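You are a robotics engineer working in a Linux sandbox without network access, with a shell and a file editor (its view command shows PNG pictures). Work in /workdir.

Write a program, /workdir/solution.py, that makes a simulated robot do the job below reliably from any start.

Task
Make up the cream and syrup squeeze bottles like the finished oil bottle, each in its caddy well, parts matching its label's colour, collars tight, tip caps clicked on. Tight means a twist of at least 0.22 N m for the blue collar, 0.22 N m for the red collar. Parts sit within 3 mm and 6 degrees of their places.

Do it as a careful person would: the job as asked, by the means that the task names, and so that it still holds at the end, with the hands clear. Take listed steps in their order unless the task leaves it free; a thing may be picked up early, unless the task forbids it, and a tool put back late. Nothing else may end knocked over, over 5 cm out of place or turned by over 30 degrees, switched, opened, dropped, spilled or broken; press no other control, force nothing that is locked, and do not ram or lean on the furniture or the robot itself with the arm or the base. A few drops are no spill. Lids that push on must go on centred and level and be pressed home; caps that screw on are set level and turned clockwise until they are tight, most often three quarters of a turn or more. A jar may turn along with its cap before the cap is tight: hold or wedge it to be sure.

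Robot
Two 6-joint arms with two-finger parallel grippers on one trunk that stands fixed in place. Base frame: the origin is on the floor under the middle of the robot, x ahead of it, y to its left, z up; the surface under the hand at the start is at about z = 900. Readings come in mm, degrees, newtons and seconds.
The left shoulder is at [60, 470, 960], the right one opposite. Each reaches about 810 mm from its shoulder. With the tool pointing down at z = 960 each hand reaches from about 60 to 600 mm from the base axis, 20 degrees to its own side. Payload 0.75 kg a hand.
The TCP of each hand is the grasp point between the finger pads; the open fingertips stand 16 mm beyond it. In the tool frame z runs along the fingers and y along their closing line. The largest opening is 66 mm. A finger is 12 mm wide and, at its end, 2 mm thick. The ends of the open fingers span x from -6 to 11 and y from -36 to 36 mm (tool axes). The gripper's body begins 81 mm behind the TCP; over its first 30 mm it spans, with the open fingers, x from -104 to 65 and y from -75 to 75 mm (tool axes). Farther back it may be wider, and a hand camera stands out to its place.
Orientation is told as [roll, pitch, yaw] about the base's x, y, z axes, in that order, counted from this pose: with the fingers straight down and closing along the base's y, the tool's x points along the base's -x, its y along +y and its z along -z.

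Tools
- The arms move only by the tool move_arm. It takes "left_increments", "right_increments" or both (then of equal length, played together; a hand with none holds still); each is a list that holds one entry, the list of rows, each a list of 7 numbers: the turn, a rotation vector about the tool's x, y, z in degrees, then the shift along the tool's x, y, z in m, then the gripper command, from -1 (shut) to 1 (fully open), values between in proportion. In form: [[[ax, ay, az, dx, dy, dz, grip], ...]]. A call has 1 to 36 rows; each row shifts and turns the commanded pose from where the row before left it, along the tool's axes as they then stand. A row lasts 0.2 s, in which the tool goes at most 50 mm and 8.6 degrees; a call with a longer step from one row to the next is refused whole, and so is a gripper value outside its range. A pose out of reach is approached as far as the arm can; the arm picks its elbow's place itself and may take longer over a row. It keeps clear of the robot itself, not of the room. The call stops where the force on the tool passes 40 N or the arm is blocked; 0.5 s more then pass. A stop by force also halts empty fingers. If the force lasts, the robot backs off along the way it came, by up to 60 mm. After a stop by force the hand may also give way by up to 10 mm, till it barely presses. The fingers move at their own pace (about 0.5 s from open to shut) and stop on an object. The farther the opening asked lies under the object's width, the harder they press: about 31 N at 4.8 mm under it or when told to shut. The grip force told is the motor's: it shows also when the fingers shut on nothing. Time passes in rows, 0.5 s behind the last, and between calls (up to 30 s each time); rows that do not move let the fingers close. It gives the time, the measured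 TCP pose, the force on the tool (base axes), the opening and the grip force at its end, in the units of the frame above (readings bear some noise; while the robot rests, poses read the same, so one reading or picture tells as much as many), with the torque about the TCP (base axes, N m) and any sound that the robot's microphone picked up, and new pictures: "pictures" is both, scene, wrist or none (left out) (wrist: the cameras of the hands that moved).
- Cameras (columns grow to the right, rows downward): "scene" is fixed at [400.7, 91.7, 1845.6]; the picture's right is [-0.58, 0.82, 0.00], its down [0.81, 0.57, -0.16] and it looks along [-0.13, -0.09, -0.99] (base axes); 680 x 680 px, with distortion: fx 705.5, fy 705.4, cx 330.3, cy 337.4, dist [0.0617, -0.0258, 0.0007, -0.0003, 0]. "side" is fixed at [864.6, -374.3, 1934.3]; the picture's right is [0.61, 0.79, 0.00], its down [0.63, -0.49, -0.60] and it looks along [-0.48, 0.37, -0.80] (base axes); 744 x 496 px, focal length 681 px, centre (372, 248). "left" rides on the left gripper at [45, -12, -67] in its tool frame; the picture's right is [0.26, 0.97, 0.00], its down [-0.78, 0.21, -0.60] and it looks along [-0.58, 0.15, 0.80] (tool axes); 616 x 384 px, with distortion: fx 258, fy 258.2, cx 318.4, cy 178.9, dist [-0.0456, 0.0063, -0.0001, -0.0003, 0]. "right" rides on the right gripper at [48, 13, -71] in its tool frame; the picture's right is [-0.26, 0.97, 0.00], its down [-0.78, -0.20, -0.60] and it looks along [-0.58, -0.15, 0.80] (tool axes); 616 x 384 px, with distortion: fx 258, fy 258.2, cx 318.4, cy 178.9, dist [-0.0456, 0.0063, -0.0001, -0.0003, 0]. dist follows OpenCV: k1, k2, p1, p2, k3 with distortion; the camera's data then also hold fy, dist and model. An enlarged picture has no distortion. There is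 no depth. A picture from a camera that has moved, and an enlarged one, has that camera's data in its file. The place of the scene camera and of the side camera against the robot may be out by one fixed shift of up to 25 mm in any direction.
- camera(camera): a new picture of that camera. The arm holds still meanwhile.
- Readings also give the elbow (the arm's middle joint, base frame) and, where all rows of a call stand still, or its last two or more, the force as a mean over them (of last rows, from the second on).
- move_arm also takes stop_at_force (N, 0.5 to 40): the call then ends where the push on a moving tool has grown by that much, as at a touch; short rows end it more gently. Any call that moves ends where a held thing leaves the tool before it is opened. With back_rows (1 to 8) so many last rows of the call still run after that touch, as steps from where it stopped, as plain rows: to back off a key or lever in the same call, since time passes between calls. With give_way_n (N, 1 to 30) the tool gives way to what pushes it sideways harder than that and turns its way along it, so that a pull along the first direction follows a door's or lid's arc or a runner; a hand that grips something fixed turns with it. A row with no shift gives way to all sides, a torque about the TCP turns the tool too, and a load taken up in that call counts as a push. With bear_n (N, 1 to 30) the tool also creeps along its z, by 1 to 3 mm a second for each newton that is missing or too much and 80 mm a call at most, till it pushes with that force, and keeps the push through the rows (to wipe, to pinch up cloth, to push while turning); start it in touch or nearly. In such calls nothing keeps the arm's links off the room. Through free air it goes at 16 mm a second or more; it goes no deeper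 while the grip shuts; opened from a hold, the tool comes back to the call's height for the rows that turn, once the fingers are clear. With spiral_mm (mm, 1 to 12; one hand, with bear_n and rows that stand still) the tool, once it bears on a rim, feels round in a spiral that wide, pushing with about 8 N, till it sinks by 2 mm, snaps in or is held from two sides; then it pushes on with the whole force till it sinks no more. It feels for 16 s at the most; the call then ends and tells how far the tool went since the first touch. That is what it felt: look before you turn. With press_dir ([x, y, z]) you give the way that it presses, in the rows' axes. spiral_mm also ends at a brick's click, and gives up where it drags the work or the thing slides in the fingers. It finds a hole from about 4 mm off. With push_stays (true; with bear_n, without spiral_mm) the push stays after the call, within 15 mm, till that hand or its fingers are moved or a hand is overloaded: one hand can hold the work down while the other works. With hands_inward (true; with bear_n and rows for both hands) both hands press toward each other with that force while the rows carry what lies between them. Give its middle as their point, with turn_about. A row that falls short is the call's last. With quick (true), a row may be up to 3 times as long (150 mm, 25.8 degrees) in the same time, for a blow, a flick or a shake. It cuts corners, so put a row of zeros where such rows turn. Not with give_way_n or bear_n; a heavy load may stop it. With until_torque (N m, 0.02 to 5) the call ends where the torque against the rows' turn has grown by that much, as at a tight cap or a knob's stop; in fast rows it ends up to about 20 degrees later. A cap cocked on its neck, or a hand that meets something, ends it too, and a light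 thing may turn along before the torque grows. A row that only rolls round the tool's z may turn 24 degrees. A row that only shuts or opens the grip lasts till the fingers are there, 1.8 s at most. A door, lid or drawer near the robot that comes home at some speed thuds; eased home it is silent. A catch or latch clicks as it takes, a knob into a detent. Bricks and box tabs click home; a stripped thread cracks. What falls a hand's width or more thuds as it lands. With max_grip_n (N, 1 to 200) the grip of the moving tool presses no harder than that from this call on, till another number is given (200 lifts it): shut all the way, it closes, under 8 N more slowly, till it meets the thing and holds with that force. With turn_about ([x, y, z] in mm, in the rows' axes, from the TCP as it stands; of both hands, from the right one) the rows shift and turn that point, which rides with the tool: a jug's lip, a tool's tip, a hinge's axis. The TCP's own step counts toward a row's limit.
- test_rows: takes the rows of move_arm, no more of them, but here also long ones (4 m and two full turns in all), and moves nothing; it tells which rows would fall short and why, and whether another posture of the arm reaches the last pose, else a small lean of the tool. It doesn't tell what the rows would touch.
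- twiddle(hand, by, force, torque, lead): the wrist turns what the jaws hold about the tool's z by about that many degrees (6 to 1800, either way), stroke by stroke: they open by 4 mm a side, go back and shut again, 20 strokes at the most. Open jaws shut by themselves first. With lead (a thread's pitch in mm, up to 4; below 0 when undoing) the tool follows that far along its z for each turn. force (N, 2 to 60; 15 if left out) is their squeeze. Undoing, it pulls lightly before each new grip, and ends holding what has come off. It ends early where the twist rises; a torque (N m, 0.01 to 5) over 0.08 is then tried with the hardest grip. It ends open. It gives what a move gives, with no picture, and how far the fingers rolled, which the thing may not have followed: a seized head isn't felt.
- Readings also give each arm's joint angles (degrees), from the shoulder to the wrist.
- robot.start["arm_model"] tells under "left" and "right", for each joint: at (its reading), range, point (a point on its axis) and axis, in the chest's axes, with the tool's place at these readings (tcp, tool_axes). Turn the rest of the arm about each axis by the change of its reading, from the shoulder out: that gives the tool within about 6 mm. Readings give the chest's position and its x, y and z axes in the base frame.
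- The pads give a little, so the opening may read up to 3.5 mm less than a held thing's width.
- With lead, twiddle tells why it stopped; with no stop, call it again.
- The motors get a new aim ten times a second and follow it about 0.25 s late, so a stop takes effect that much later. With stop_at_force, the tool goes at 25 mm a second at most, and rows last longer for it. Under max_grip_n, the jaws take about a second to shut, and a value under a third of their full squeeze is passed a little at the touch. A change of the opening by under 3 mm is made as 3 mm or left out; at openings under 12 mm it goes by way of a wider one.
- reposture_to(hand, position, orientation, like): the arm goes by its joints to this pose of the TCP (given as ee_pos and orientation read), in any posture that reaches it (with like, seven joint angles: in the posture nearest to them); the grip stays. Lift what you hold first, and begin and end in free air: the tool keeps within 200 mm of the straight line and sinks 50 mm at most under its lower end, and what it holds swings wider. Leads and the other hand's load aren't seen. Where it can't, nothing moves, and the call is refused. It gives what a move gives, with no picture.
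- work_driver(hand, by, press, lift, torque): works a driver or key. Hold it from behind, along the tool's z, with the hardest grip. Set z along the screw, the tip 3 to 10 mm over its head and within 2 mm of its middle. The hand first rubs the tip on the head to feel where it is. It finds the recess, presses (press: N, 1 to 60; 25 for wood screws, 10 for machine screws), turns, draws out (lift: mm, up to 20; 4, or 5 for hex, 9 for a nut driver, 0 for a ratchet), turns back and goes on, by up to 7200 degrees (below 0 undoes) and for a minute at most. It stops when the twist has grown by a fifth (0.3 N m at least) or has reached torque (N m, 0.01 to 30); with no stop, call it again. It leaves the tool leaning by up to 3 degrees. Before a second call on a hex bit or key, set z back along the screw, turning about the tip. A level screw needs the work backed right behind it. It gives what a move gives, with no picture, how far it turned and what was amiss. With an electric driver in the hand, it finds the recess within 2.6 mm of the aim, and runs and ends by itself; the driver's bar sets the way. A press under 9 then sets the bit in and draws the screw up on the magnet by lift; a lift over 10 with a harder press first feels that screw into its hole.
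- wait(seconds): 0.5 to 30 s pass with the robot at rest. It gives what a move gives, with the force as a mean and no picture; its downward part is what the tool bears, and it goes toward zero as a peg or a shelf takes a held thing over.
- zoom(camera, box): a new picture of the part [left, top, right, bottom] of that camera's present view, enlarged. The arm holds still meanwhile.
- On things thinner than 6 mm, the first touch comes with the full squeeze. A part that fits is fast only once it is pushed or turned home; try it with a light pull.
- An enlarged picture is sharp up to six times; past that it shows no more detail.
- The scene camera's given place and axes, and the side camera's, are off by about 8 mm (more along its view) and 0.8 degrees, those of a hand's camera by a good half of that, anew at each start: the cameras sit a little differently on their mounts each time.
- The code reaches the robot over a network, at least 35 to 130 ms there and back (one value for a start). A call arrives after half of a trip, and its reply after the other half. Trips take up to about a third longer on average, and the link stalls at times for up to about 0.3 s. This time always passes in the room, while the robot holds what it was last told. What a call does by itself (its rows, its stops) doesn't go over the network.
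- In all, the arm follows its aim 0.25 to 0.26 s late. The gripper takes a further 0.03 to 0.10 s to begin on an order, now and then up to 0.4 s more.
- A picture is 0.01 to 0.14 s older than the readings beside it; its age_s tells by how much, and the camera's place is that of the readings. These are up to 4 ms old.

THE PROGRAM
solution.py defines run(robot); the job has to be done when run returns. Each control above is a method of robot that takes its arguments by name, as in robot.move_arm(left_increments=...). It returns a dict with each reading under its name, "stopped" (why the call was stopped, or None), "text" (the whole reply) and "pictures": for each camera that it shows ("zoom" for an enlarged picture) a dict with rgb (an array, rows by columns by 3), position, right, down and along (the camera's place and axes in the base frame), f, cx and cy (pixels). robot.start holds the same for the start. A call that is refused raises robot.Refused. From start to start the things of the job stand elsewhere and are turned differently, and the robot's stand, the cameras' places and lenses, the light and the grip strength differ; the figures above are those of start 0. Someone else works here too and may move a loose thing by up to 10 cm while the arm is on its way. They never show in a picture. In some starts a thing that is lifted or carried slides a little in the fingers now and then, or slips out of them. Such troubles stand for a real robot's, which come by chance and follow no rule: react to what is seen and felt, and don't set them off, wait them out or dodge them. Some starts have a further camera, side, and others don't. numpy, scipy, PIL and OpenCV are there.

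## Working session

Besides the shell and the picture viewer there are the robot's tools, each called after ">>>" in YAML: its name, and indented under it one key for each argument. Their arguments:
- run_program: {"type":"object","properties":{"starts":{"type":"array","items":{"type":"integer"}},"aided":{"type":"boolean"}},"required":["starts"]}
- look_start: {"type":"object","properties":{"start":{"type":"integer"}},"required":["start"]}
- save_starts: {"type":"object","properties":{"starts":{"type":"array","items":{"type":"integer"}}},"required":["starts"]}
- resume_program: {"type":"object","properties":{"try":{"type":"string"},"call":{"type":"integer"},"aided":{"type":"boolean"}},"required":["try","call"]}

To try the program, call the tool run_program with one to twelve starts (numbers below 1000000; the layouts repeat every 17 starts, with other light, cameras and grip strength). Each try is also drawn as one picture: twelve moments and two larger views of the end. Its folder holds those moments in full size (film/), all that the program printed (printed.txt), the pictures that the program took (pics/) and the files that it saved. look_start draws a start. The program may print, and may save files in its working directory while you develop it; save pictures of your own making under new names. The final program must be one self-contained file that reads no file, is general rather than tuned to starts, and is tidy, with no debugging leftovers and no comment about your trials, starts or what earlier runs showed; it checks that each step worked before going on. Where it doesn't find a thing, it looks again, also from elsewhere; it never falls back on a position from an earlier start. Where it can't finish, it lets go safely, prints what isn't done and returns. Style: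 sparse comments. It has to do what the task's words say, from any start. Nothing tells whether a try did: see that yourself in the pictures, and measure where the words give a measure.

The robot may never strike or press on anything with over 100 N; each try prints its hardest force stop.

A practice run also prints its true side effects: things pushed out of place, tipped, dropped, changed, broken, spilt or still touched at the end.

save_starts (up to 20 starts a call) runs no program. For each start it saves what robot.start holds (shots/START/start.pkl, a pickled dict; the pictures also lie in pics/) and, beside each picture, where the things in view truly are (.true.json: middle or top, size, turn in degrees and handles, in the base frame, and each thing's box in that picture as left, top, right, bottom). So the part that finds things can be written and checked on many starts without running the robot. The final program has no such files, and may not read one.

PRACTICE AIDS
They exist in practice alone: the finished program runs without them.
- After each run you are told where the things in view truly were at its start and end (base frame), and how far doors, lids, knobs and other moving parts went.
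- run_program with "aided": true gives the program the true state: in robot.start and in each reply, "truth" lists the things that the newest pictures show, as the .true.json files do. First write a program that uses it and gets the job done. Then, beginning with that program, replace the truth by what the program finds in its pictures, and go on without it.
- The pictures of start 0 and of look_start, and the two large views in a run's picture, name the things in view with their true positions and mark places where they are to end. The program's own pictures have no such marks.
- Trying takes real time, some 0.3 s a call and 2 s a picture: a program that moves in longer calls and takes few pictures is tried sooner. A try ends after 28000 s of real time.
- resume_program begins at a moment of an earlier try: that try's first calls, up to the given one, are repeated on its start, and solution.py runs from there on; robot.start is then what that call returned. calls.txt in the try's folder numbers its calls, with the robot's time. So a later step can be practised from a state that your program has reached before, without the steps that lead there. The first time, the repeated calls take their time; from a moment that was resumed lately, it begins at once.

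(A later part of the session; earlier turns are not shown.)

```bash
cd /workdir; cat parts/c_vision.py
```

```text
# ---------------------------------------------------------------- vision

GRID_STEP = 3.0
GRID = np.stack(np.meshgrid(np.arange(200, 700, GRID_STEP), np.arange(-630, 630, GRID_STEP)), -1)


def ramp(value, low, high):
    return np.clip((value - low) / (high - low), 0, 1)


def picture_pose(picture):
    pose = shift(*picture['position'])
    pose[:3, :3] = Rotation.from_matrix(np.c_[picture['right'], picture['down'], picture['along']]).as_matrix()
    return pose


class View:
    """An undistorted picture with its colour maps, balanced on the counter (white), which fills a wide view.

    For a hand camera, arm holds the joint angles and the opening.
    """

    def __init__(self, camera, picture, arm=None, white=None):
        self.camera, self.picture, self.arm, self.f = camera, picture, arm, picture['f']
        self.centre = np.array([picture['cx'], picture['cy']]) - 0.5
        self.image = picture['rgb'].astype(np.float32)
        self.size = np.array(self.image.shape[1::-1])
        if 'dist' in picture:
            ideal = np.array([[self.f, 0, self.centre[0]], [0, self.f, self.centre[1]], [0, 0, 1]])
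            real = ideal.copy()
            real[1, 1] = picture.get('fy', self.f)
            grid = cv2.initUndistortRectifyMap(real, np.array(picture['dist'], float), None, ideal,
                                               tuple(map(int, self.size)), cv2.CV_32FC1)
            self.image = cv2.remap(self.image, *grid, cv2.INTER_LINEAR, borderMode=cv2.BORDER_REPLICATE)
        log = np.log(cv2.GaussianBlur(self.image, (0, 0), 0.6) + 12)
        grey, bright, hue = log.mean(2), log.max(2), log[..., ::2] - log[..., 1:2]
        usable = bright < max(np.log(257), np.percentile(bright, 20))
        self.white = np.median(hue[usable & (grey >= np.median(grey[usable]))], 0) if white is None else white
        warm, cold = np.moveaxis(hue - self.white, 2, 0)
        self.maps = np.stack([
            grey,
            ramp(warm, 0.2, 0.45) * ramp(cold / np.maximum(warm, 0.1), -0.55, -0.3),
            ramp(cold - warm, 0.22, 0.55) * ramp(cold, 0.1, 0.25),
            ramp(-warm, 0.1, 0.27) * ramp(-cold, 0.03, 0.25),
            ramp(np.percentile(bright, 85) - bright, 0.3, 1.0)]).astype(np.float32)

    def project(self, points):
        return points[..., :2] / points[..., 2:] * self.f + self.centre

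    def rays(self, pixels):
        rays = np.c_[(pixels - self.centre) / self.f, np.ones(len(pixels))]
        return rays / norm(rays, axis=1, keepdims=True)

    def shows(self, pixels, margin=5):
        return ((pixels > margin) & (pixels < self.size - 1 - margin)).all(-1)

    def blurred(self, sigma):
        return np.stack([cv2.GaussianBlur(layer, (0, 0), sigma) for layer in self.maps])

    def values(self, maps, pixels, channel):
        u, v = np.moveaxis(np.clip(np.rint(pixels), 0, self.size - 1).astype(int), -1, 0)
        return maps[channel, v, u]

    def contrast(self, maps, pixels, across, channel):
        """How well edges show at pixels: their colour on the inner side only, or any step for plain ones."""
        step = self.values(maps, pixels - across, channel) - self.values(maps, pixels + across, channel)
        return np.where(channel == PLAIN, np.minimum(abs(step) * 2, 0.5), step) * self.shows(pixels, 0)


def trace(bodies, rays, grow=0.0):
    """Depth and colour of the first body on each ray; bodies are (shape, colour, camera pose in the shape)."""
    depth, colours = np.full(len(rays), np.inf), np.zeros(len(rays), int)
    for shape, colour, camera in bodies:
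        hit, paint = shape.cast(camera[:3, 3], rays @ camera[:3, :3].T, grow)
        nearer = hit < depth
        depth[nearer], colours[nearer] = hit[nearer], colour * paint[nearer]
    return depth, colours


def outline(view, body, others, count=110):
    """Points along a body's visible edges, with normals that point away from its colour."""
    shape, colour, camera = body
    starts, ends = (carry(inv(camera), points) for points in shape.edges(camera[:3, 3]))
    ahead = np.minimum(starts[:, 2], ends[:, 2]) > 15
    starts, ends = starts[ahead], ends[ahead]
    steps = view.project(ends) - view.project(starts)
    lengths = np.r_[0, np.cumsum(np.minimum(norm(steps, axis=1), 600))]
    gap = np.clip(lengths[-1] / count, 2, 14)
    marks = np.arange(gap / 2, lengths[-1], gap)
    k = np.searchsorted(lengths, marks) - 1
    points = starts[k] + (ends - starts)[k] * ((marks - lengths[k]) / np.diff(lengths)[k])[:, None]
    pixels, normals = view.project(points), steps[k] @ [[0, 1], [-1, 0]] / norm(steps[k], axis=1, keepdims=True)
    rays, distance = view.rays(pixels), norm(points, axis=1)
    seen = view.shows(pixels)
    if seen.any():
        seen[seen] = trace([body], rays[seen], -0.15)[0] > distance[seen] - 0.3
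        seen[seen] = trace(others, rays[seen], 0.25)[0] > distance[seen] - 1.5
    if seen.sum() < 6:
        return None
    points, pixels, normals = points[seen], pixels[seen], normals[seen]
    offset = normals * np.maximum(0.6, 0.4 * view.f / points[:, 2:])
    inner, outer = trace([body] + others, view.rays(np.r_[pixels - offset, pixels + offset]))[1].reshape(2, -1)
    normals[(outer == colour) & (inner != colour)] *= -1
    channel = np.where(((inner == colour) != (outer == colour)) & (np.minimum(inner, outer) >= 0), colour, PLAIN)
    return SimpleNamespace(points=points, pixels=pixels, normals=normals, channel=channel,
                           share=seen.mean(), scale=view.f / points[:, 2].mean())


def pixel_motion(view, camera, points):
    """How the pixels of points (camera frame) move with a twist of their body about the base's origin."""
    by_point = view.f / points[:, 2, None, None] * np.concatenate(
        [np.tile(np.eye(2), (len(points), 1, 1)), -points[:, :2, None] / points[:, 2, None, None]], axis=2)
    by_shift = by_point @ camera[:3, :3].T
    return np.concatenate([np.cross(carry(camera, points)[:, None], by_shift), by_shift], axis=2)


def pin(model, view, name, spread):
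    """Ties a thing, to within spread, to the place in the view where the model now has it."""
    camera = model.pose(view.camera)
    point = carry(inv(camera) @ model.pose(name), model.things[name][0].middle)
    rows = pixel_motion(view, camera, point[None])[0] @ (model.jacobian(name) - model.jacobian(view.camera))
    cross = model.P @ rows.T
    model.P = model.P - cross @ inv(rows @ cross + np.eye(2) * (spread * view.f / point[2]) ** 2) @ cross.T


def find_edges(view, line, window):
    """Offset along each normal to the likeliest edge within the window, and whether there is one."""
    steps = np.arange(-window - 1.5, window + 1.51, 0.5)
    grid = line.pixels[:, None] + line.normals[:, None] * steps[:, None]
    along = line.normals @ [[0, 1], [-1, 0]]
    profile = sum(cv2.remap(view.image, (grid + k * along[:, None]).astype(np.float32), None, cv2.INTER_LINEAR,
                            borderMode=cv2.BORDER_REPLICATE) for k in (-1.2, 0, 1.2)) / 3
    slope = norm(profile[:, 4:] - profile[:, :-4], axis=2)
    before, here, after, steps = slope[:, :-2], slope[:, 1:-1], slope[:, 2:], steps[3:-3]
    match = view.contrast(view.maps, grid[:, 3:-3], 2.5 * line.normals[:, None], line.channel[:, None])
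    weight = np.where(line.channel[:, None] == PLAIN, (abs(steps) <= 4) * np.exp(-(steps / min(window, 4)) ** 2),
                      (0.2 + np.maximum(match, 0)) * np.exp(-(steps / window) ** 2))
    score = ((here >= after) & (here > before)) * np.minimum(here, 70) * weight
    best = np.arange(len(score)), score.argmax(1)
    bend = np.minimum((before - 2 * here + after)[best], -1e-6)
    return steps[best[1]] + np.clip(0.25 * (before - after)[best] / bend, -0.5, 0.5), score[best] > 6


class Fit:
    """Fits the outlines of some things to one view, from coarse to fine, and corrects the model by them."""

    def __init__(self, model, view, names):
        self.model, self.view, self.names = model, view, list(names)
        if view.arm:
            model.set_arm(view.camera, *view.arm)
        self.prior, self.covariance, self.lines = model.x.copy(), model.P, {}

    def draw(self):
        model, view = self.model, self.view
        camera, motion = model.pose(view.camera), model.jacobian(view.camera)
        bodies = visible_bodies(model, view)
        self.lines = {}
        for name in self.names:
            line = name in bodies and outline(view, bodies[name], [b for n, b in bodies.items() if n != name])
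            if line:
                line.motion = pixel_motion(view, camera, line.points) @ (model.jacobian(name) - motion)
                self.lines[name] = line
        return bool(self.lines)

    def stacked(self, field):
        return np.concatenate([getattr(line, field) for line in self.lines.values()])

    def solve(self, offsets, weights, tolerance):
        """One robust Gauss-Newton step that moves the outline points by offsets along their normals."""
        model = self.model
        rows = np.einsum('ni,nij->nj', self.stacked('normals'), self.stacked('motion'))
        wanted = offsets + rows @ (model.x - self.prior)
        misses = offsets
        for _ in range(4):
            weighted = rows.T * (weights / (1 + (misses / tolerance) ** 2) ** 2)
            self.covariance = np.linalg.solve(np.eye(len(model.x)) + model.P @ (weighted @ rows), model.P)
            change = self.covariance @ (weighted @ wanted)
            misses = wanted - rows @ change
        model.x, self.surprise = self.prior + change, change @ weighted @ misses

    def modes(self):
        """The chief ways in which the outlines may be displaced, one standard error each, and how far they are."""
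        motion = self.stacked('motion').reshape(-1, len(self.prior))
        values, vectors = np.linalg.eigh(self.model.P)
        errors = np.sqrt(np.maximum(values, 1e-12))
        left, sizes, right = np.linalg.svd(motion @ vectors * errors, full_matrices=False)
        return (left * sizes)[:, :7].T.reshape(7, -1, 2), right[:7] @ ((self.model.x - self.prior) @ vectors / errors)

    def search(self, limit):
        """Random search for the displacement under which the outlines show best; gives the range searched."""
        modes, gone = self.modes()
        sizes = np.sqrt((modes ** 2).sum(2).mean(1)) + 1e-9
        limit = min(limit, sizes[0])
        if limit < 1.2:
            return limit
        widths = np.minimum(limit / sizes, 1)
        pick = RANDOM.permutation(modes.shape[1])[:220]
        pixels, normals, channel = (self.stacked(field)[pick] for field in ('pixels', 'normals', 'channel'))
        mean, covariance = np.zeros(len(modes)), 1.5 * np.diag(widths ** 2)
        for count, fineness in ((1500, 3), (400, 4), (400, 6), (400, 8)):
            blur = np.clip(norm(widths * sizes) / fineness, 0.8, 12)
            tries = RANDOM.multivariate_normal(mean, covariance, count)
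            moved = pixels + np.tensordot(tries, modes[:, pick], 1)
            score = self.view.contrast(self.view.blurred(blur), moved, (0.7 + blur) * normals, channel).mean(1)
            best = tries[np.argsort(0.003 * ((gone + tries) ** 2).sum(1) - score)[:20]]
            mean, covariance = best.mean(0), 1.3 * np.cov(best.T) + 0.003 * np.diag(widths ** 2)
        offsets = (np.tensordot(best[:5].mean(0), modes, 1) * self.stacked('normals')).sum(1)
        self.solve(offsets, np.full(len(offsets), 100 / len(offsets) / blur ** 2), np.inf)
        return limit

    def refine(self, window):
        offsets, weights = [], []
        for line in self.lines.values():
            offset, found = find_edges(self.view, line, window)
            close = found & (abs(offset) < max(0.9, 0.35 * line.scale))
            tinted = line.channel != PLAIN
            tint = self.view.contrast(self.view.maps, line.pixels, np.clip(line.scale, 1.5, 4) * line.normals,
                                      line.channel)
            line.quality = np.r_[close, (close & (tint > 0.12))[tinted]].mean()
            offsets.append(offset)
            weights.append(found * min(1, 25 / len(found)) / (0.35 ** 2 + (0.1 * line.scale) ** 2))
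        self.solve(np.concatenate(offsets), np.concatenate(weights), max(1.0, window / 2))

    def run(self):
        """Returns, for each thing in view, the share of its outline that was found."""
        limit, windows = np.inf, [4, 2.5, 2]
        while limit > 3 and self.draw():
            limit = self.search(limit) / 3
            windows = [9, 6, 4, 4, 2.5, 2] if limit > 1.5 else windows
        for window in windows:
            if self.draw():
                self.refine(window)
        return {name: line.quality - max(self.surprise - 22, 0) / 35 for name, line in self.lines.items()}

    def filled(self):
        """The things whose outlines enclose their colour, which is all that shows before a like background."""
        names = set()
        for name, line in self.lines.items():
            inner = self.view.values(self.view.maps, line.pixels - np.clip(2.5 * line.scale, 2.5, 8) * line.normals,
                                     line.channel)[line.channel != PLAIN]
            if len(inner) > 3 and (inner > 0.2).mean() > 0.8:
                names.add(name)
        return names

    def accept(self):
        self.model.P = (self.covariance + self.covariance.T) / 2

    def reject(self):
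        self.model.x = self.prior


def visible_bodies(model, view):
    camera, bodies = model.pose(view.camera), {}
    for name, (shape, colour) in model.things.items():
        if colour != DARK or name.startswith(view.camera):
            pose = inv(model.pose(name)) @ camera
            middle = carry(inv(pose), shape.middle)
            if (abs(middle[:2]) < (middle[2] + 2 * shape.radius) * (abs(view.centre - view.size / 2) + view.size / 2)
                    / view.f + shape.radius).all():
                bodies[name] = shape, colour, pose
    return bodies


def coloured_silhouette(shape, corners, eye, size):
    """Draws a shape from its rings' pixels: 1 where it is coloured, 2 where a bottle's filling may be."""
    mask = np.zeros(size[::-1], np.uint8)
    first = shape.painted.argmax()
    for k in np.argsort(-norm(shape.rings[shape.solid].mean(1) - eye, axis=1)):
        hull = cv2.convexHull(np.rint(16 * corners[shape.solid[k]:shape.solid[k] + 2]).astype(np.int32).reshape(-1, 2))
        cv2.fillConvexPoly(mask, hull, 2 if k < first else int(shape.painted[k]), shift=4)
    return mask


def match_silhouette(view, layer, camera, shape, pose):
    """Slides a thing's silhouette over the colour map near this pose; gives the best score and pose."""
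    points = carry(inv(camera) @ pose, shape.rings)
    if points[..., 2].min() < 15:
        return 0, pose
    pixels = view.project(points)
    low, span = pixels.min((0, 1)), np.ptp(pixels, axis=(0, 1))
    zoom, rim, reach = 40 / span.max(), 4, 16
    size = np.ceil(span * zoom).astype(int) + 2 * rim + 1
    mask = coloured_silhouette(shape, (pixels - low) * zoom + rim, carry(inv(pose), camera[:3, 3]), size)
    inside = mask == 1
    around = (cv2.dilate(np.uint8(inside), np.ones((2 * rim + 1,) * 2)) > 0) & (mask == 0)
    if inside.sum() < 30:
        return 0, pose
    window = cv2.warpAffine(layer, np.c_[zoom * np.eye(2), rim + reach - zoom * low], tuple(size + 2 * reach))
    scores = cv2.matchTemplate(window, np.float32(inside / inside.sum() - around / around.sum()), cv2.TM_CCORR)
    _, score, _, corner = cv2.minMaxLoc(scores)
    middle = carry(pose, shape.middle)
    pixel = view.project(carry(inv(camera), middle)) + (np.array(corner) - reach) / zoom
    ray = camera[:3, :3] @ view.rays(pixel[None])[0]
    return score, shift(*camera[:3, 3] + ray * (middle[2] - camera[2, 3]) / min(ray[2], -0.05) - middle) @ pose


def unexplained(model, view, colour, ignored=()):
    """The map of a colour, without the places where known things show."""
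    free = np.ones(view.size[::-1], np.uint8)
    for name, (shape, _, camera) in visible_bodies(model, view).items():
        if name not in ignored:
            points = carry(inv(camera), shape.rings)
            points[..., 2] = np.maximum(points[..., 2], 5)
            pixels = np.rint(view.project(points)).astype(np.int32)
            for k in shape.solid:
                cv2.fillConvexPoly(free, cv2.convexHull(pixels[k:k + 2].reshape(-1, 2)), 0)
    return view.maps[colour] * cv2.erode(free, np.ones((3, 3)))


def from_above(view, layer, camera, height):
    """A map redrawn on GRID at a height over the counter."""
    points = carry(inv(camera), np.dstack([GRID, np.full(GRID.shape[:2], TABLE + height)]))
    points[..., 2] = np.maximum(points[..., 2], 1)
    return cv2.remap(layer, view.project(points).astype(np.float32), None, cv2.INTER_LINEAR)


def peaks(response, least, count):
    tops = np.argwhere((response == cv2.dilate(response, np.ones((7, 7)))) & (response > least))
    return [tuple(top) for top in tops[np.argsort(-response[tuple(tops.T)])[:count]]]


def part_candidates(view, layer, camera, shape, rests):
    """Scores and poses of a coloured thing on the counter, best first; rests are the ways it may lie."""
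    plan = from_above(view, layer, camera, carry(rests[0], shape.middle)[2])
    sigma = shape.rings[..., 1].max() / 4
    found = []
    for top in peaks(cv2.GaussianBlur(plan, (0, 0), sigma) - 0.8 * cv2.GaussianBlur(plan, (0, 0), 2 * sigma), 0.06, 10):
        tries = [on_table(*GRID[top] - carry(rest, shape.middle)[:2]) @ rest for rest in rests]
        _, pose = max((match_silhouette(view, layer, camera, shape, pose) for pose in tries), key=lambda m: m[0])
        score, pose = match_silhouette(view, layer, camera, shape, pose)
        if score > 0.5 and all(norm(pose[:3, 3] - other[:3, 3]) > 8 for _, other in found):
            found.append((score, pose))
    return sorted(found, key=lambda m: -m[0])[:3]


def caddy_candidates(view, camera):
    """Poses at which the picture's edges run along the rims of the caddy's top, best first."""
    plan = from_above(view, cv2.GaussianBlur(view.maps[PLAIN], (0, 0), 0.8), camera, CADDY_TOP)
    slope = cv2.Sobel(plan, -1, 1, 0) + 1j * cv2.Sobel(plan, -1, 0, 1)
    field = slope ** 2 / (abs(slope) ** 2 + 0.15)
    rims = np.array([SHAPES['caddy'].rings[-1], *SHAPES['caddy'].marks]) @ [1, 1j, 0]
    sides = (np.roll(rims, -1, 1) - rims).ravel()
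    points = rims.ravel() + np.linspace(0, 1, 100)[:, None] * sides
    weights = np.conj(1j * sides) ** 2 / np.maximum(abs(sides), 1e-6) / abs(sides).sum() / len(points)
    yaws, scores = np.arange(0, 180, 4), []
    for spin in np.exp(1j * np.radians(yaws)):
        cells, kernel = np.rint(points * spin / GRID_STEP) + 35 + 35j, np.zeros((71, 71), complex)
        np.add.at(kernel, (cells.imag.astype(int), cells.real.astype(int)), weights / spin ** 2)
        scores.append(fftconvolve(field, kernel, 'same').real)
    return [on_table(*GRID[top], yaws[np.argmax(scores, 0)[top]]) for top in peaks(np.max(scores, 0), 0.2, 2)]


def bare_spots(view, camera, front):
    """Well separated spots on bare counter beyond x = front, those nearest to the middle of the work first."""
    bare = from_above(view, 1 - view.maps[1:].max(0), camera, 0) > 0.6
    room = cv2.distanceTransform(np.pad(np.uint8(bare), 1), cv2.DIST_L2, 3)[1:-1, 1:-1] * GRID_STEP
    merit, spots = np.minimum(room, 70) - norm((GRID - [370, 0]) * [0.3, 0.1], axis=2), []
    merit[(room < 35) | (GRID[..., 0] < front)] = -np.inf
    while merit.max() > -np.inf and len(spots) < 20:
        spots.append(GRID.reshape(-1, 2)[merit.argmax()])
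        merit[norm(GRID - spots[-1], axis=2) < 50] = -np.inf
    return spots
```

```bash
cd /workdir; cat parts/d_eyes.py parts/e_motion.py
```

```text
COLOURS = ('blue', 'red')
THINGS = ['caddy', 'green oil'] + [f'{c} {kind}' for kind in ('collar', 'nozzle', 'bottle', 'cap') for c in COLOURS]
UPRIGHT = {'bottle': [turn('z', yaw) for yaw in range(0, 90, 15)], 'oil': [turn('z', yaw) for yaw in range(0, 90, 15)]}
GOOD = 0.6


class Eyes:
    """Finds the things in pictures and keeps the model true to them."""

    def __init__(self, robot, model, arms):
        self.robot, self.model, self.arms = robot, model, arms
        self.sought, self.labels, self.blue_end = set(THINGS), {}, 0
        self.fixed = [camera for camera in ('scene', 'side') if camera in robot.start['pictures']]
        for camera in self.fixed:
            model.put(camera, None, picture_pose(robot.start['pictures'][camera]), (0.8, 0.8, 0.8, 14, 14, 14))

    def held(self):
        return [arm.held for arm in self.arms.values()]

    def make_view(self, camera, picture, white=None):
        arm = self.arms.get(camera)
        joints = arm and (inverse(camera, picture_pose(picture) @ inv(arm.mount)), arm.opening)
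        return View(camera, picture, joints, white)

    def wide(self, camera):
        return self.make_view(camera, self.robot.camera(camera=camera)['pictures'][camera])

    def close_up(self, view, points):
        """An enlargement of the part of a wide view in which the points lie."""
        pixels = view.project(carry(inv(self.model.pose(view.camera)), points))
        size = view.size * np.clip(1.25 * (np.ptp(pixels, axis=0) / view.size).max() + 0.07, 0.2, 1)
        middle = np.clip((pixels.min(0) + pixels.max(0)) / 2, size / 2, view.size - size / 2)
        box = np.r_[middle - size / 2, middle + size / 2].astype(int).tolist()
        picture = self.robot.zoom(camera=view.camera, box=box)['pictures']['zoom']
        return self.make_view(view.camera, picture, view.white)

    def register(self, view, names):
        """Corrects the model by the things that show as expected. Gives these, and how exposed the others are."""
        failed = {}
        while True:
            fit = Fit(self.model, view, [name for name in names if name not in failed])
            quality = fit.run()
            worst = min(quality.values(), default=1)
            if worst >= GOOD:
                fit.accept()
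                return set(quality), failed
            fit.reject()
            failed.update({name: fit.lines[name].share for name in quality if quality[name] < min(worst + 0.15, GOOD)})

    def find_fingers(self, side, pictures):
        """Fits the fingers in the brightest of the pictures, pixel by pixel, where nothing dark lies behind them."""
        view = self.make_view(side, dict(pictures[-1], rgb=np.max([picture['rgb'] for picture in pictures], 0)))
        return len(self.register(view, [f'{side} finger {sign}' for sign in (-1, 1)])[0]) == 2

    def bearers(self, name):
        parent = self.model.parent[name]
        return {parent} | self.bearers(parent) if parent in THINGS and parent != 'caddy' else set()

    def look(self, camera, *watched):
        """Corrects the model by a new picture and looks for what is missing; gives the things seen.

        The arms may hide things from the fixed cameras, so these cast doubt on watched things only.
        A part that shows vouches for those that bear it.
        """
        view = self.view = self.wide(camera)
        seen, failed = self.register(view, [name for name in THINGS if name not in self.sought])
        seen = seen.union(*map(self.bearers, seen))
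        doubted = Fit(self.model, view, [name for name, share in failed.items() if name not in seen and (
            share > 0.2 if name in watched else share > 0.5 and view.arm and not self.model.parent[name])])
        doubted.draw()
        filled = doubted.filled()
        self.sought.update(name for name in doubted.names if name in watched or name not in filled)
        seen |= self.search(view) | filled
        self.sought -= filled
        if not self.blue_end and 'caddy' in seen:
            self.read_labels(view)
        return seen

    def search_from_afar(self):
        for camera in self.fixed:
            if self.sought.difference(self.held()):
                self.look(camera)

    def confirm(self, view, name, pose):
        """Checks in an enlargement whether a thing has about this pose; if so, the model takes it."""
        model, kind = self.model, kind_of(name)
        saved, best, poses = model.snapshot(), None, lookalikes(kind, pose)
        close = self.close_up(view, np.concatenate([carry(p, SHAPES[kind].rings.reshape(-1, 3)) for p in poses]))
        turning = 8 if kind in UPRIGHT or lies(pose) else 2.5 * (kind == 'caddy')
        for pose in poses:
            if best and best[0] > 0.85 and not lies(pose):
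                break
            model.add_thing(name, None, pose, (0, 0, turning, 150, 150, 0))
            pin(model, view, name, 4 if turning else 2)
            fit = Fit(model, close, [name])
            quality = fit.run().get(name, 0)
            if quality > (best[0] if best else GOOD) and fit.lines[name].share > 0.5:
                fit.accept()
                best = quality, model.snapshot()
            model.restore(saved)
        if best:
            model.restore(best[1])
            model.loosen(name, (0, 0, 3 * (turning == 8), 0.7, 0.7, 0))
            self.sought.discard(name)
        return bool(best)

    def retrace(self, view, name):
        """Checks whether a thing shows close to where it was; if so, the model takes its new pose."""
        model, kind, saved = self.model, kind_of(name), self.model.snapshot()
        spin = 6 * (kind in ('bottle', 'oil', 'caddy') or lies(model.pose(name)))
        slide = 12 if kind == 'bottle' else 4
        model.loosen(name, (8, 8, spin, 4, 4, slide) if model.parent[name] else (0, 0, spin, 6, 6, 0))
        fit = Fit(model, view, [name])
        if fit.run().get(name, 0) > GOOD and fit.lines[name].share > 0.2:
            fit.accept()
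            self.sought.discard(name)
        else:
            model.restore(saved)
        return name not in self.sought

    def candidates(self, view, name):
        """Poses on the counter that the thing may have, the likeliest first."""
        model, kind, camera = self.model, kind_of(name), self.model.pose(view.camera)
        if kind == 'caddy':
            last = model.pose(name) if name in model.things else np.eye(4)
            return [pose @ turn('z', 180 * (pose[:3, 0] @ last[:3, 0] < 0)) for pose in caddy_candidates(view, camera)]
        loose = [other for other in self.sought if not model.parent.get(other)]
        layer = unexplained(model, view, colour_of(name), loose)
        found = part_candidates(view, layer, camera, SHAPES[kind], UPRIGHT.get(kind, [np.eye(4)]))
        if kind in FALLEN and name in model.things:
            found += part_candidates(view, layer, camera, SHAPES[kind], fallen_poses(kind, 15))
        return [pose for _, pose in sorted(found, key=lambda match: -match[0])]

    def search(self, view):
        """Looks for the things whose places are not known; gives those found."""
        wanted = [name for name in THINGS if name in self.sought]
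        for name in wanted:
            if not (view.arm and name in self.model.things and self.retrace(view, name) or name in self.held()):
                any(self.confirm(view, name, pose) for pose in self.candidates(view, name))
        return set(wanted) - self.sought

    def read_labels(self, view):
        """Notes the colours on the caddy's long faces, in front of each well, where this view shows them best."""
        bodies = visible_bodies(self.model, view)
        bodies.pop('caddy', None)
        camera, caddy = self.model.pose(view.camera), self.model.pose('caddy')
        for face, end in itertools.product((-1, 1), repeat=2):
            points = carry(caddy, label_points(face, end))
            sight = camera[:3, 3] - points.mean(0)
            sharpness = face * sight @ caddy[:3, 1] / norm(sight) ** 2 * view.f
            local = carry(inv(camera), points)
            pixels = view.project(local)
            free = view.shows(pixels) & (trace(bodies.values(), view.rays(pixels), 4)[0] > norm(local, axis=1))
            if free.mean() > 0.5 and sharpness > 1.2 * self.labels.get((face, end), (0.06, 0))[0]:
                close = view if sharpness > 0.25 else self.close_up(view, points)
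                blue, red = (close.values(close.maps, close.project(local[free]), colour) for colour in (BLUE, RED))
                self.labels[face, end] = sharpness, np.mean(blue - red)

    def vote(self):
        """How plainly the labels want the blue bottle toward the caddy's +x end; below 0 for the other end."""
        return sum(end * blueness for (_, end), (_, blueness) in self.labels.items())


def lookalikes(kind, pose):
    """The poses in which a thing's coloured part shows much as in this one."""
    if not lies(pose):
        return [pose @ turn('z', yaw) for yaw in ((0, 30, 60) if kind in UPRIGHT else (0, 0))]
    patch = shift(*carry(pose, np.array([0, 0, LABEL_MIDDLE]) if kind == 'bottle' else SHAPES[kind].middle))
    return [patch @ turn('z', yaw) @ inv(patch) @ pose for yaw in (0, 90, 180, 270)]


def label_points(face, end):
    return np.array([(end * x, 42.0 * face, z) for x in range(28, 70, 4) for z in range(11, 26, 2)])


# ---------------------------------------------------------------- free space

# A place is (x, y, z, heading, tilt): the fingers close level and lean from straight down toward the heading.

def hand_pose(places):
    places = np.asarray(places, float)
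    pose = np.zeros(places.shape[:-1] + (4, 4))
    pose[..., :3, :3] = swung(np.radians(places[..., 3]), np.radians(180 - places[..., 4]))
    pose[..., :3, 3], pose[..., 3, 3] = places[..., :3], 1
    return pose


def raised(place, up=0.0, back=0.0):
    """One place or many, moved upward and backward along the fingers."""
    return np.concatenate([place[..., :3] + [0, 0, up] - back * hand_pose(place)[..., :3, 2], place[..., 3:]], -1)


def between(places, step=20.0, angle=5.0):
    path = [np.array(places[:1])]
    for a, b in zip(places, places[1:]):
        count = int(np.ceil(max(norm(b[:3] - a[:3]) / step, norm(b[3:] - a[3:]) / angle, 1)))
        path.append(np.linspace(a, b, count + 1)[1:])
    return np.concatenate(path)


def paced(side, path):
    """The path with more places where the shoulder would have to turn fast."""
    rows = np.r_[0, np.cumsum(np.maximum(abs(np.diff(inverse(side, hand_pose(path))[:, 1])) / 1.8, 1))]
    return np.array([np.interp(np.linspace(0, rows[-1], int(np.ceil(rows[-1])) + 1), rows, v) for v in path.T]).T


def hand_balls(side, opening):
    """The hand as balls (x, y, z, radius) in the tool frame."""
    balls = [(x, s * (opening / 2 + y), z, 0)
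             for z, xs, ys in ((16, (-3, 9), (0, 3)), (4, (-7, 12), (1, 8)), (-8, (-11, 14), (2, 14)),
                               (-20, (-15, 0, 16), (3, 20)), (-35, (-21, 0, 22), (4, 33)),
                               (-50, (-27, 0, 28), (4, 37)), (-66, (-27, 0, 28), (4, 37)))
             for x in xs for y in ys for s in (-1, 1)]
    balls += [(x, y, -93, 15) for x in (-14, 14) for y in np.linspace(-62, 62, 7)]
    balls += [(54, 14 * SIGN[side], -80, 18), (42, 7 * SIGN[side], -97, 15), (-48, 0, -117, 24), (-80, 0, -117, 32)]
    return np.array(balls + [(0, 0, z, 36) for z in (-130, -165, -200)], float)


# Upright prisms (half length, half width, corner radius, height) that enclose each kind of thing.
PRISMS = {'caddy': [(92, 42, 6, 36)], 'bottle': [(23.6, 23.6, 9.5, 106), (15, 15, 15, 124)],
          'nozzle': [(14, 14, 14, 11), (8, 8, 8, 32), (4, 4, 4, 50)], 'collar': [(19.3, 19.3, 19.3, 16)],
          'cap': [(7.4, 7.4, 7.4, 18)], 'oil': [(23.6, 23.6, 9.5, 106), (19.3, 19.3, 19.3, 130), (8, 8, 8, 170)]}
# Whatever stands on the counter unseen is taken to fit into this prism.
CLUTTER = (550, 0, 0, 300, 700, 1, 1055)


def prisms(kind, pose):
    """Rows of x, y, yaw, half length, half width, corner radius and top."""
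    if lies(pose):
        shape = SHAPES[kind]
        half = shape.rings[..., 1].max()
        return [(*carry(pose, shape.middle)[:2], bearing(pose[:3, 2]), shape.height / 2, half, 1, TABLE + 2 * half)]
    return [(*pose[:2, 3], bearing(pose[:3, 0]), a, b, r, pose[2, 3] + top) for a, b, r, top in PRISMS[kind]]


def distances(points, obstacles):
    """Distance from each point to the nearest prism."""
    x, y, yaw, a, b, r, top = np.reshape(obstacles, (-1, 7)).T
    c, s = np.cos(np.radians(yaw)), np.sin(np.radians(yaw))
    dx, dy = points[..., :1] - x, points[..., 1:2] - y
    u, v = abs(c * dx + s * dy) - a + r, abs(c * dy - s * dx) - b + r
    beside = np.hypot(np.maximum(u, 0), np.maximum(v, 0)) + np.minimum(np.maximum(u, v), 0) - r
    above = points[..., 2:3] - top
    gap = np.hypot(np.maximum(beside, 0), np.maximum(above, 0)) + np.minimum(np.maximum(beside, above), 0)
    return gap.min(-1, initial=99.0)


def ease(side, places):
    """How many degrees the arm keeps, at each place, from its limits and from its straight elbow and wrist."""
    q = inverse(side, hand_pose(places))
    spare = np.minimum(q - [-120, -75, 40, -125, 14, -165], [120, 66, 160, 125, 117, 165] - q).min(-1)
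    return np.minimum(spare, 90 - abs(places[..., 4]))


def clearance(side, places, balls, obstacles):
    """How many mm the balls and the forearm keep from the obstacles, and the hand's body from the counter."""
    poses = hand_pose(places)
    points = np.einsum('nij,kj->nki', poses[:, :3, :3], balls[:, :3]) + poses[:, None, :3, 3]
    q = np.radians(inverse(side, poses))
    slope, swing = q[:, 1] + q[:, 2], SIGN[side] * q[:, 0]
    forearm = np.c_[np.sin(slope) * np.cos(swing), np.sin(slope) * np.sin(swing), np.cos(slope)]
    wrist = poses[:, :3, 3] - HAND * poses[:, :3, 2]
    arm = wrist[:, None] - forearm[:, None] * np.arange(40, 201, 40)[:, None]
    gaps = np.minimum(distances(points, obstacles), points[..., 2] - TABLE + 15 * (balls[:, 3] == 0)) - balls[:, 3]
    return np.minimum(gaps.min(1), distances(arm, obstacles).min(1) - 32)


def route(side, start, goal, balls, obstacles):
    """The shortest roomy path of places from start to goal, or None."""
    def cost(corners):
        path = between(corners, 15)
        if ease(side, path).min() < min(0, ends_ease):
            return np.inf
        poses = hand_pose(path)
        floor = (poses[:, 2, :3] @ balls[:, :3].T - balls[:, 3]).min(1) + path[:, 2] - TABLE
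        room = np.minimum(clearance(side, path, balls, obstacles), floor)
        away = np.minimum(norm(path[:, :3] - start[:3], axis=1), norm(path[:, :3] - goal[:3], axis=1))
        if (room < np.minimum(min(room[0], room[-1], 5) - 2 + away / 6, 10)).any():
            return np.inf
        return len(path) + (np.maximum(28 - room, 0) ** 2).sum() / 60

    ends_ease = ease(side, np.array([start, goal])).min() - 0.5
    choices = [[start, goal]]
    for height in np.arange(min(start[2], goal[2]) + 20, 1220, 25):
        choices.append([start, raised(start, max(height - start[2], 0)), raised(goal, max(height - goal[2], 0)), goal])
    costs = [cost(corners) for corners in choices]
    for attempt in range(600):
        if attempt >= 40 and min(costs) < np.inf:
            break
        lifts = [raised(end, RANDOM.uniform(0, max(1170 - end[2], 20))) for end in (start, goal)]
        middle = lifts[0] + (lifts[1] - lifts[0]) * RANDOM.uniform(0.2, 0.8)
        middle[:2] += (shoulder(side)[:2] - middle[:2]) * RANDOM.uniform(-0.1, 0.4) + RANDOM.normal(0, 30, 2)
        middle[2:] += RANDOM.uniform(0, 100), RANDOM.normal(0, 10), (10 - middle[4]) * RANDOM.uniform(0, attempt >= 40)
        choices.append([start, lifts[0], middle, lifts[1], goal])
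        costs.append(cost(choices[-1]))
    return choices[np.argmin(costs)] if min(costs) < np.inf else None


def vantage(side, mount, point, facing, obstacles):
    """The merit and place, of many random free ones, from which a hand's camera best shows a surface at a point."""
    places = RANDOM.uniform((150, -550, 1080, -180, -45), (620, 550, 1250, 180, 60), (60000, 5))
    places[:, 3] += bearing((places[:, :3] - shoulder(side)).T)
    cameras = hand_pose(places) @ mount
    sight = cameras[:, :3, 3] - point
    x, y, z = np.einsum('nji,nj->in', cameras[:, :3, :3], -sight)
    merit = sight @ facing / norm(sight, axis=1) ** 2 * (abs(x) < 0.9 * z) * (abs(y) < 0.55 * z)
    for k in np.argsort(-merit * (ease(side, places) > 8))[:100]:
        line = point + sight[k] * np.linspace(0.25, 1, 20)[:, None]
        room = clearance(side, places[k:k + 1], hand_balls(side, 66), obstacles + [CLUTTER])
        if merit[k] > 0 and ease(side, places[k]) > 8 and room > 20 and distances(line, obstacles).min() > 3:
            return merit[k], places[k]
    return 0, None


# ---------------------------------------------------------------- arm

class Trouble(Exception):
    """A step did not go as meant."""


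def friction(q, way):
    """How many degrees each joint's command must lead it while it turns this way (1 or -1 for each)."""
    slopes = np.sin(np.radians([q[1], q[1] + q[2], q[1] + q[2] + q[4]]))
    reach = (ELBOW_OFFSET + slopes @ [UPPER_ARM, FOREARM, HAND] - 450) / 100
    sag = [0.05, -1 - 0.32 * reach, -0.1, -0.1, 0.1 - 0.7 * slopes[2], 0.05]
    return sag + way * np.array([0.08, 0.92 + 0.15 * reach, 0.18, 0.06, 0.13, 0.08])


class Arm:
    """Steers one arm to true poses, allowing for its calibration and for the friction in its joints."""

    FLEX = (0.15, 0.15, 0.15, 0.8, 0.8, 0.8)

    def __init__(self, robot, model, side):
        self.robot, self.model, self.side, self.snapped = robot, model, side, False
        self.read(robot.start)
        self.way, self.bias, self.trim, self.in_step = np.ones(6), np.zeros((2, 6)), np.zeros(6), True
        self.command, self.grip = forward(side, self.q + [0, -0.8, 0, 0, 0, 0]), 1.0
        self.place = np.r_[self.reading[:3, 3], robot.start[side + '_orientation'][2], 0]
        self.mount = inv(self.reading) @ picture_pose(robot.start['pictures'][side])
        self.held, self.hold, self.pivot = None, None, np.zeros(3)
        model.add_arm(side, self.mount)
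        model.set_arm(side, self.q, self.opening)

    def read(self, reply):
        self.opening = reply[self.side + '_grip_width']
        self.force, self.torque = (np.array(reply[self.side + key]) for key in ('_ft_force', '_wrist_torque'))
        self.snapped |= bool(re.search('heard.*(snap|click)', reply.get('text', '')))
        self.reading = shift(*reply[self.side + '_ee_pos'])
        self.reading[:3, :3] = Rotation.from_euler(
            'xyz', reply[self.side + '_orientation'], degrees=True).as_matrix() @ np.diag([-1.0, 1, -1])
        self.q = inverse(self.side, self.reading)

    def pose(self):
        return self.model.tool_at(self.side, self.q)

    def grip_tilt(self):
        """The hand's tilt when the held thing is upright."""
        axis = self.model.local(self.held)[:3, 2]
        return np.degrees(np.arctan2(-axis[0], -axis[2]))

    def lead(self, q):
        return friction(q, self.way) + np.where(self.way > 0, self.bias[1], self.bias[0]) + self.trim

    def send(self, poses):
        rows = []
        for pose in poses:
            turning, moving = turn_between(self.command, pose), pose[:3, 3] - self.command[:3, 3]
            count = int(max(norm(turning) / 8, norm(moving) / 45)) + 1
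            for _ in range(count):
                rows.append([*turning / count, *self.command[:3, :3].T @ moving / count / 1000, self.grip])
                self.command = shift(*moving / count) @ self.command
                self.command[:3, :3] = self.command[:3, :3] @ Rotation.from_rotvec(
                    turning / count, degrees=True).as_matrix()
        for k in range(0, len(rows), 36):
            reply = self.robot.move_arm(**{self.side + '_increments': [np.array(rows[k:k + 36]).tolist()]})
            self.read(reply)
            self.model.set_arm(self.side, self.q, self.opening)
            if reply['stopped']:
                self.halt(reply['stopped'])
        if norm(self.command[:3, 3] - self.reading[:3, 3]) > 70:
            self.halt('the arm fell short')

    def halt(self, reason):
        """After a stop the robot's command is known only to lie near the reading."""
        pose = self.pose()
        heading = bearing(pose[:3, 1]) - 90
        self.place = np.r_[pose[:3, 3], self.place[3] + wrap(heading - self.place[3]), 180 - lean(pose)]
        self.command, self.in_step = forward(self.side, self.q + friction(self.q, 0)), False
        raise Trouble(reason)

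    def joints_near(self, place, last):
        """Joints for a place. The shoulder has much play, so the tool tilts a little before that turns back."""
        pose = hand_pose(place)
        q = self.model.joints_for(self.side, pose)
        if (q[1] - last[1]) * self.way[1] < 0:
            tilted = pose @ shift(*self.pivot) @ turn('y', 1) @ shift(*-self.pivot)
            slack = inverse(self.side, tilted) - inverse(self.side, pose)
            if abs(last[1] - q[1]) < 0.8 * abs(slack[1]):
                q += slack * (last[1] - q[1]) / slack[1]
        return q

    def follow(self, places, touching=False, learn=True, brisk=False):
        """Goes through the places, one row each, and learns from the miss.

        While touching, the height is left to the touch, and what is learnt holds only as long as that lasts.
        On brisk moves the shoulder, which lags, is told a row early when it has to lift.
        """
        q, aims = self.q, []
        if touching or self.trim.any():
            self.model.loosen(self.side + ' tool', self.FLEX)
        self.trim *= touching
        for place in places:
            last, q = q, self.joints_near(place, q)
            self.way = np.where(abs(q - last) > 0.03, np.sign(q - last), self.way)
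            aims.append(q + self.lead(q))
        if brisk:
            for aim, following in zip(aims, aims[1:]):
                aim[1] = min(aim[1], following[1])
        self.place = np.array(places[-1], float)
        self.send([forward(self.side, aim) for aim in aims + aims[-1:] * (1 + (len(aims) > 4))])
        if not self.in_step:
            self.command, self.in_step = forward(self.side, self.q + self.lead(self.q)), len(aims) > 2
        elif touching:
            q = inverse(self.side, shift(z=-self.miss()[2]) @ forward(self.side, q))
            self.trim += np.clip(0.7 * (q - self.q), -1, 1)
        elif learn:
            own = np.array([self.way < 0, self.way > 0])
            self.bias += np.clip(0.7 * (q - self.q), -1, 1) * np.where(own, 1, [1, 0.5, 1, 1, 1, 1])

    def miss(self):
        """From where the pivot is to where it should be."""
        return carry(hand_pose(self.place), self.pivot) - carry(self.pose(), self.pivot)

    def move(self, place, step=10.0, touching=False):
        self.follow(between([self.place, place], step)[1:], touching)

    def settle(self, place):
        for tolerance in np.arange(1.3, 4, 0.4):
            self.move(place)
            if norm(self.miss() * [1, 1, 0.5]) < tolerance:
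                return
        raise Trouble('the hand does not come to its place')

    def bear_down(self, angle):
        """Presses on what the tool touches by leading the shoulder by so many degrees; the other joints hold."""
        q = self.model.joints_for(self.side, hand_pose(self.place))
        self.way[[1, 2, 4]] = 1
        self.trim += np.clip(0.7 * (q - self.q), -1, 1)
        self.trim[1] = angle
        self.send([forward(self.side, q + self.lead(q))] * 2)

        last, self.grip = self.grip, float(np.clip(opening / 33 - 1, -1, 1))
        if self.grip != last or abs(self.opening - opening) > 3:
            self.send([self.command])
```

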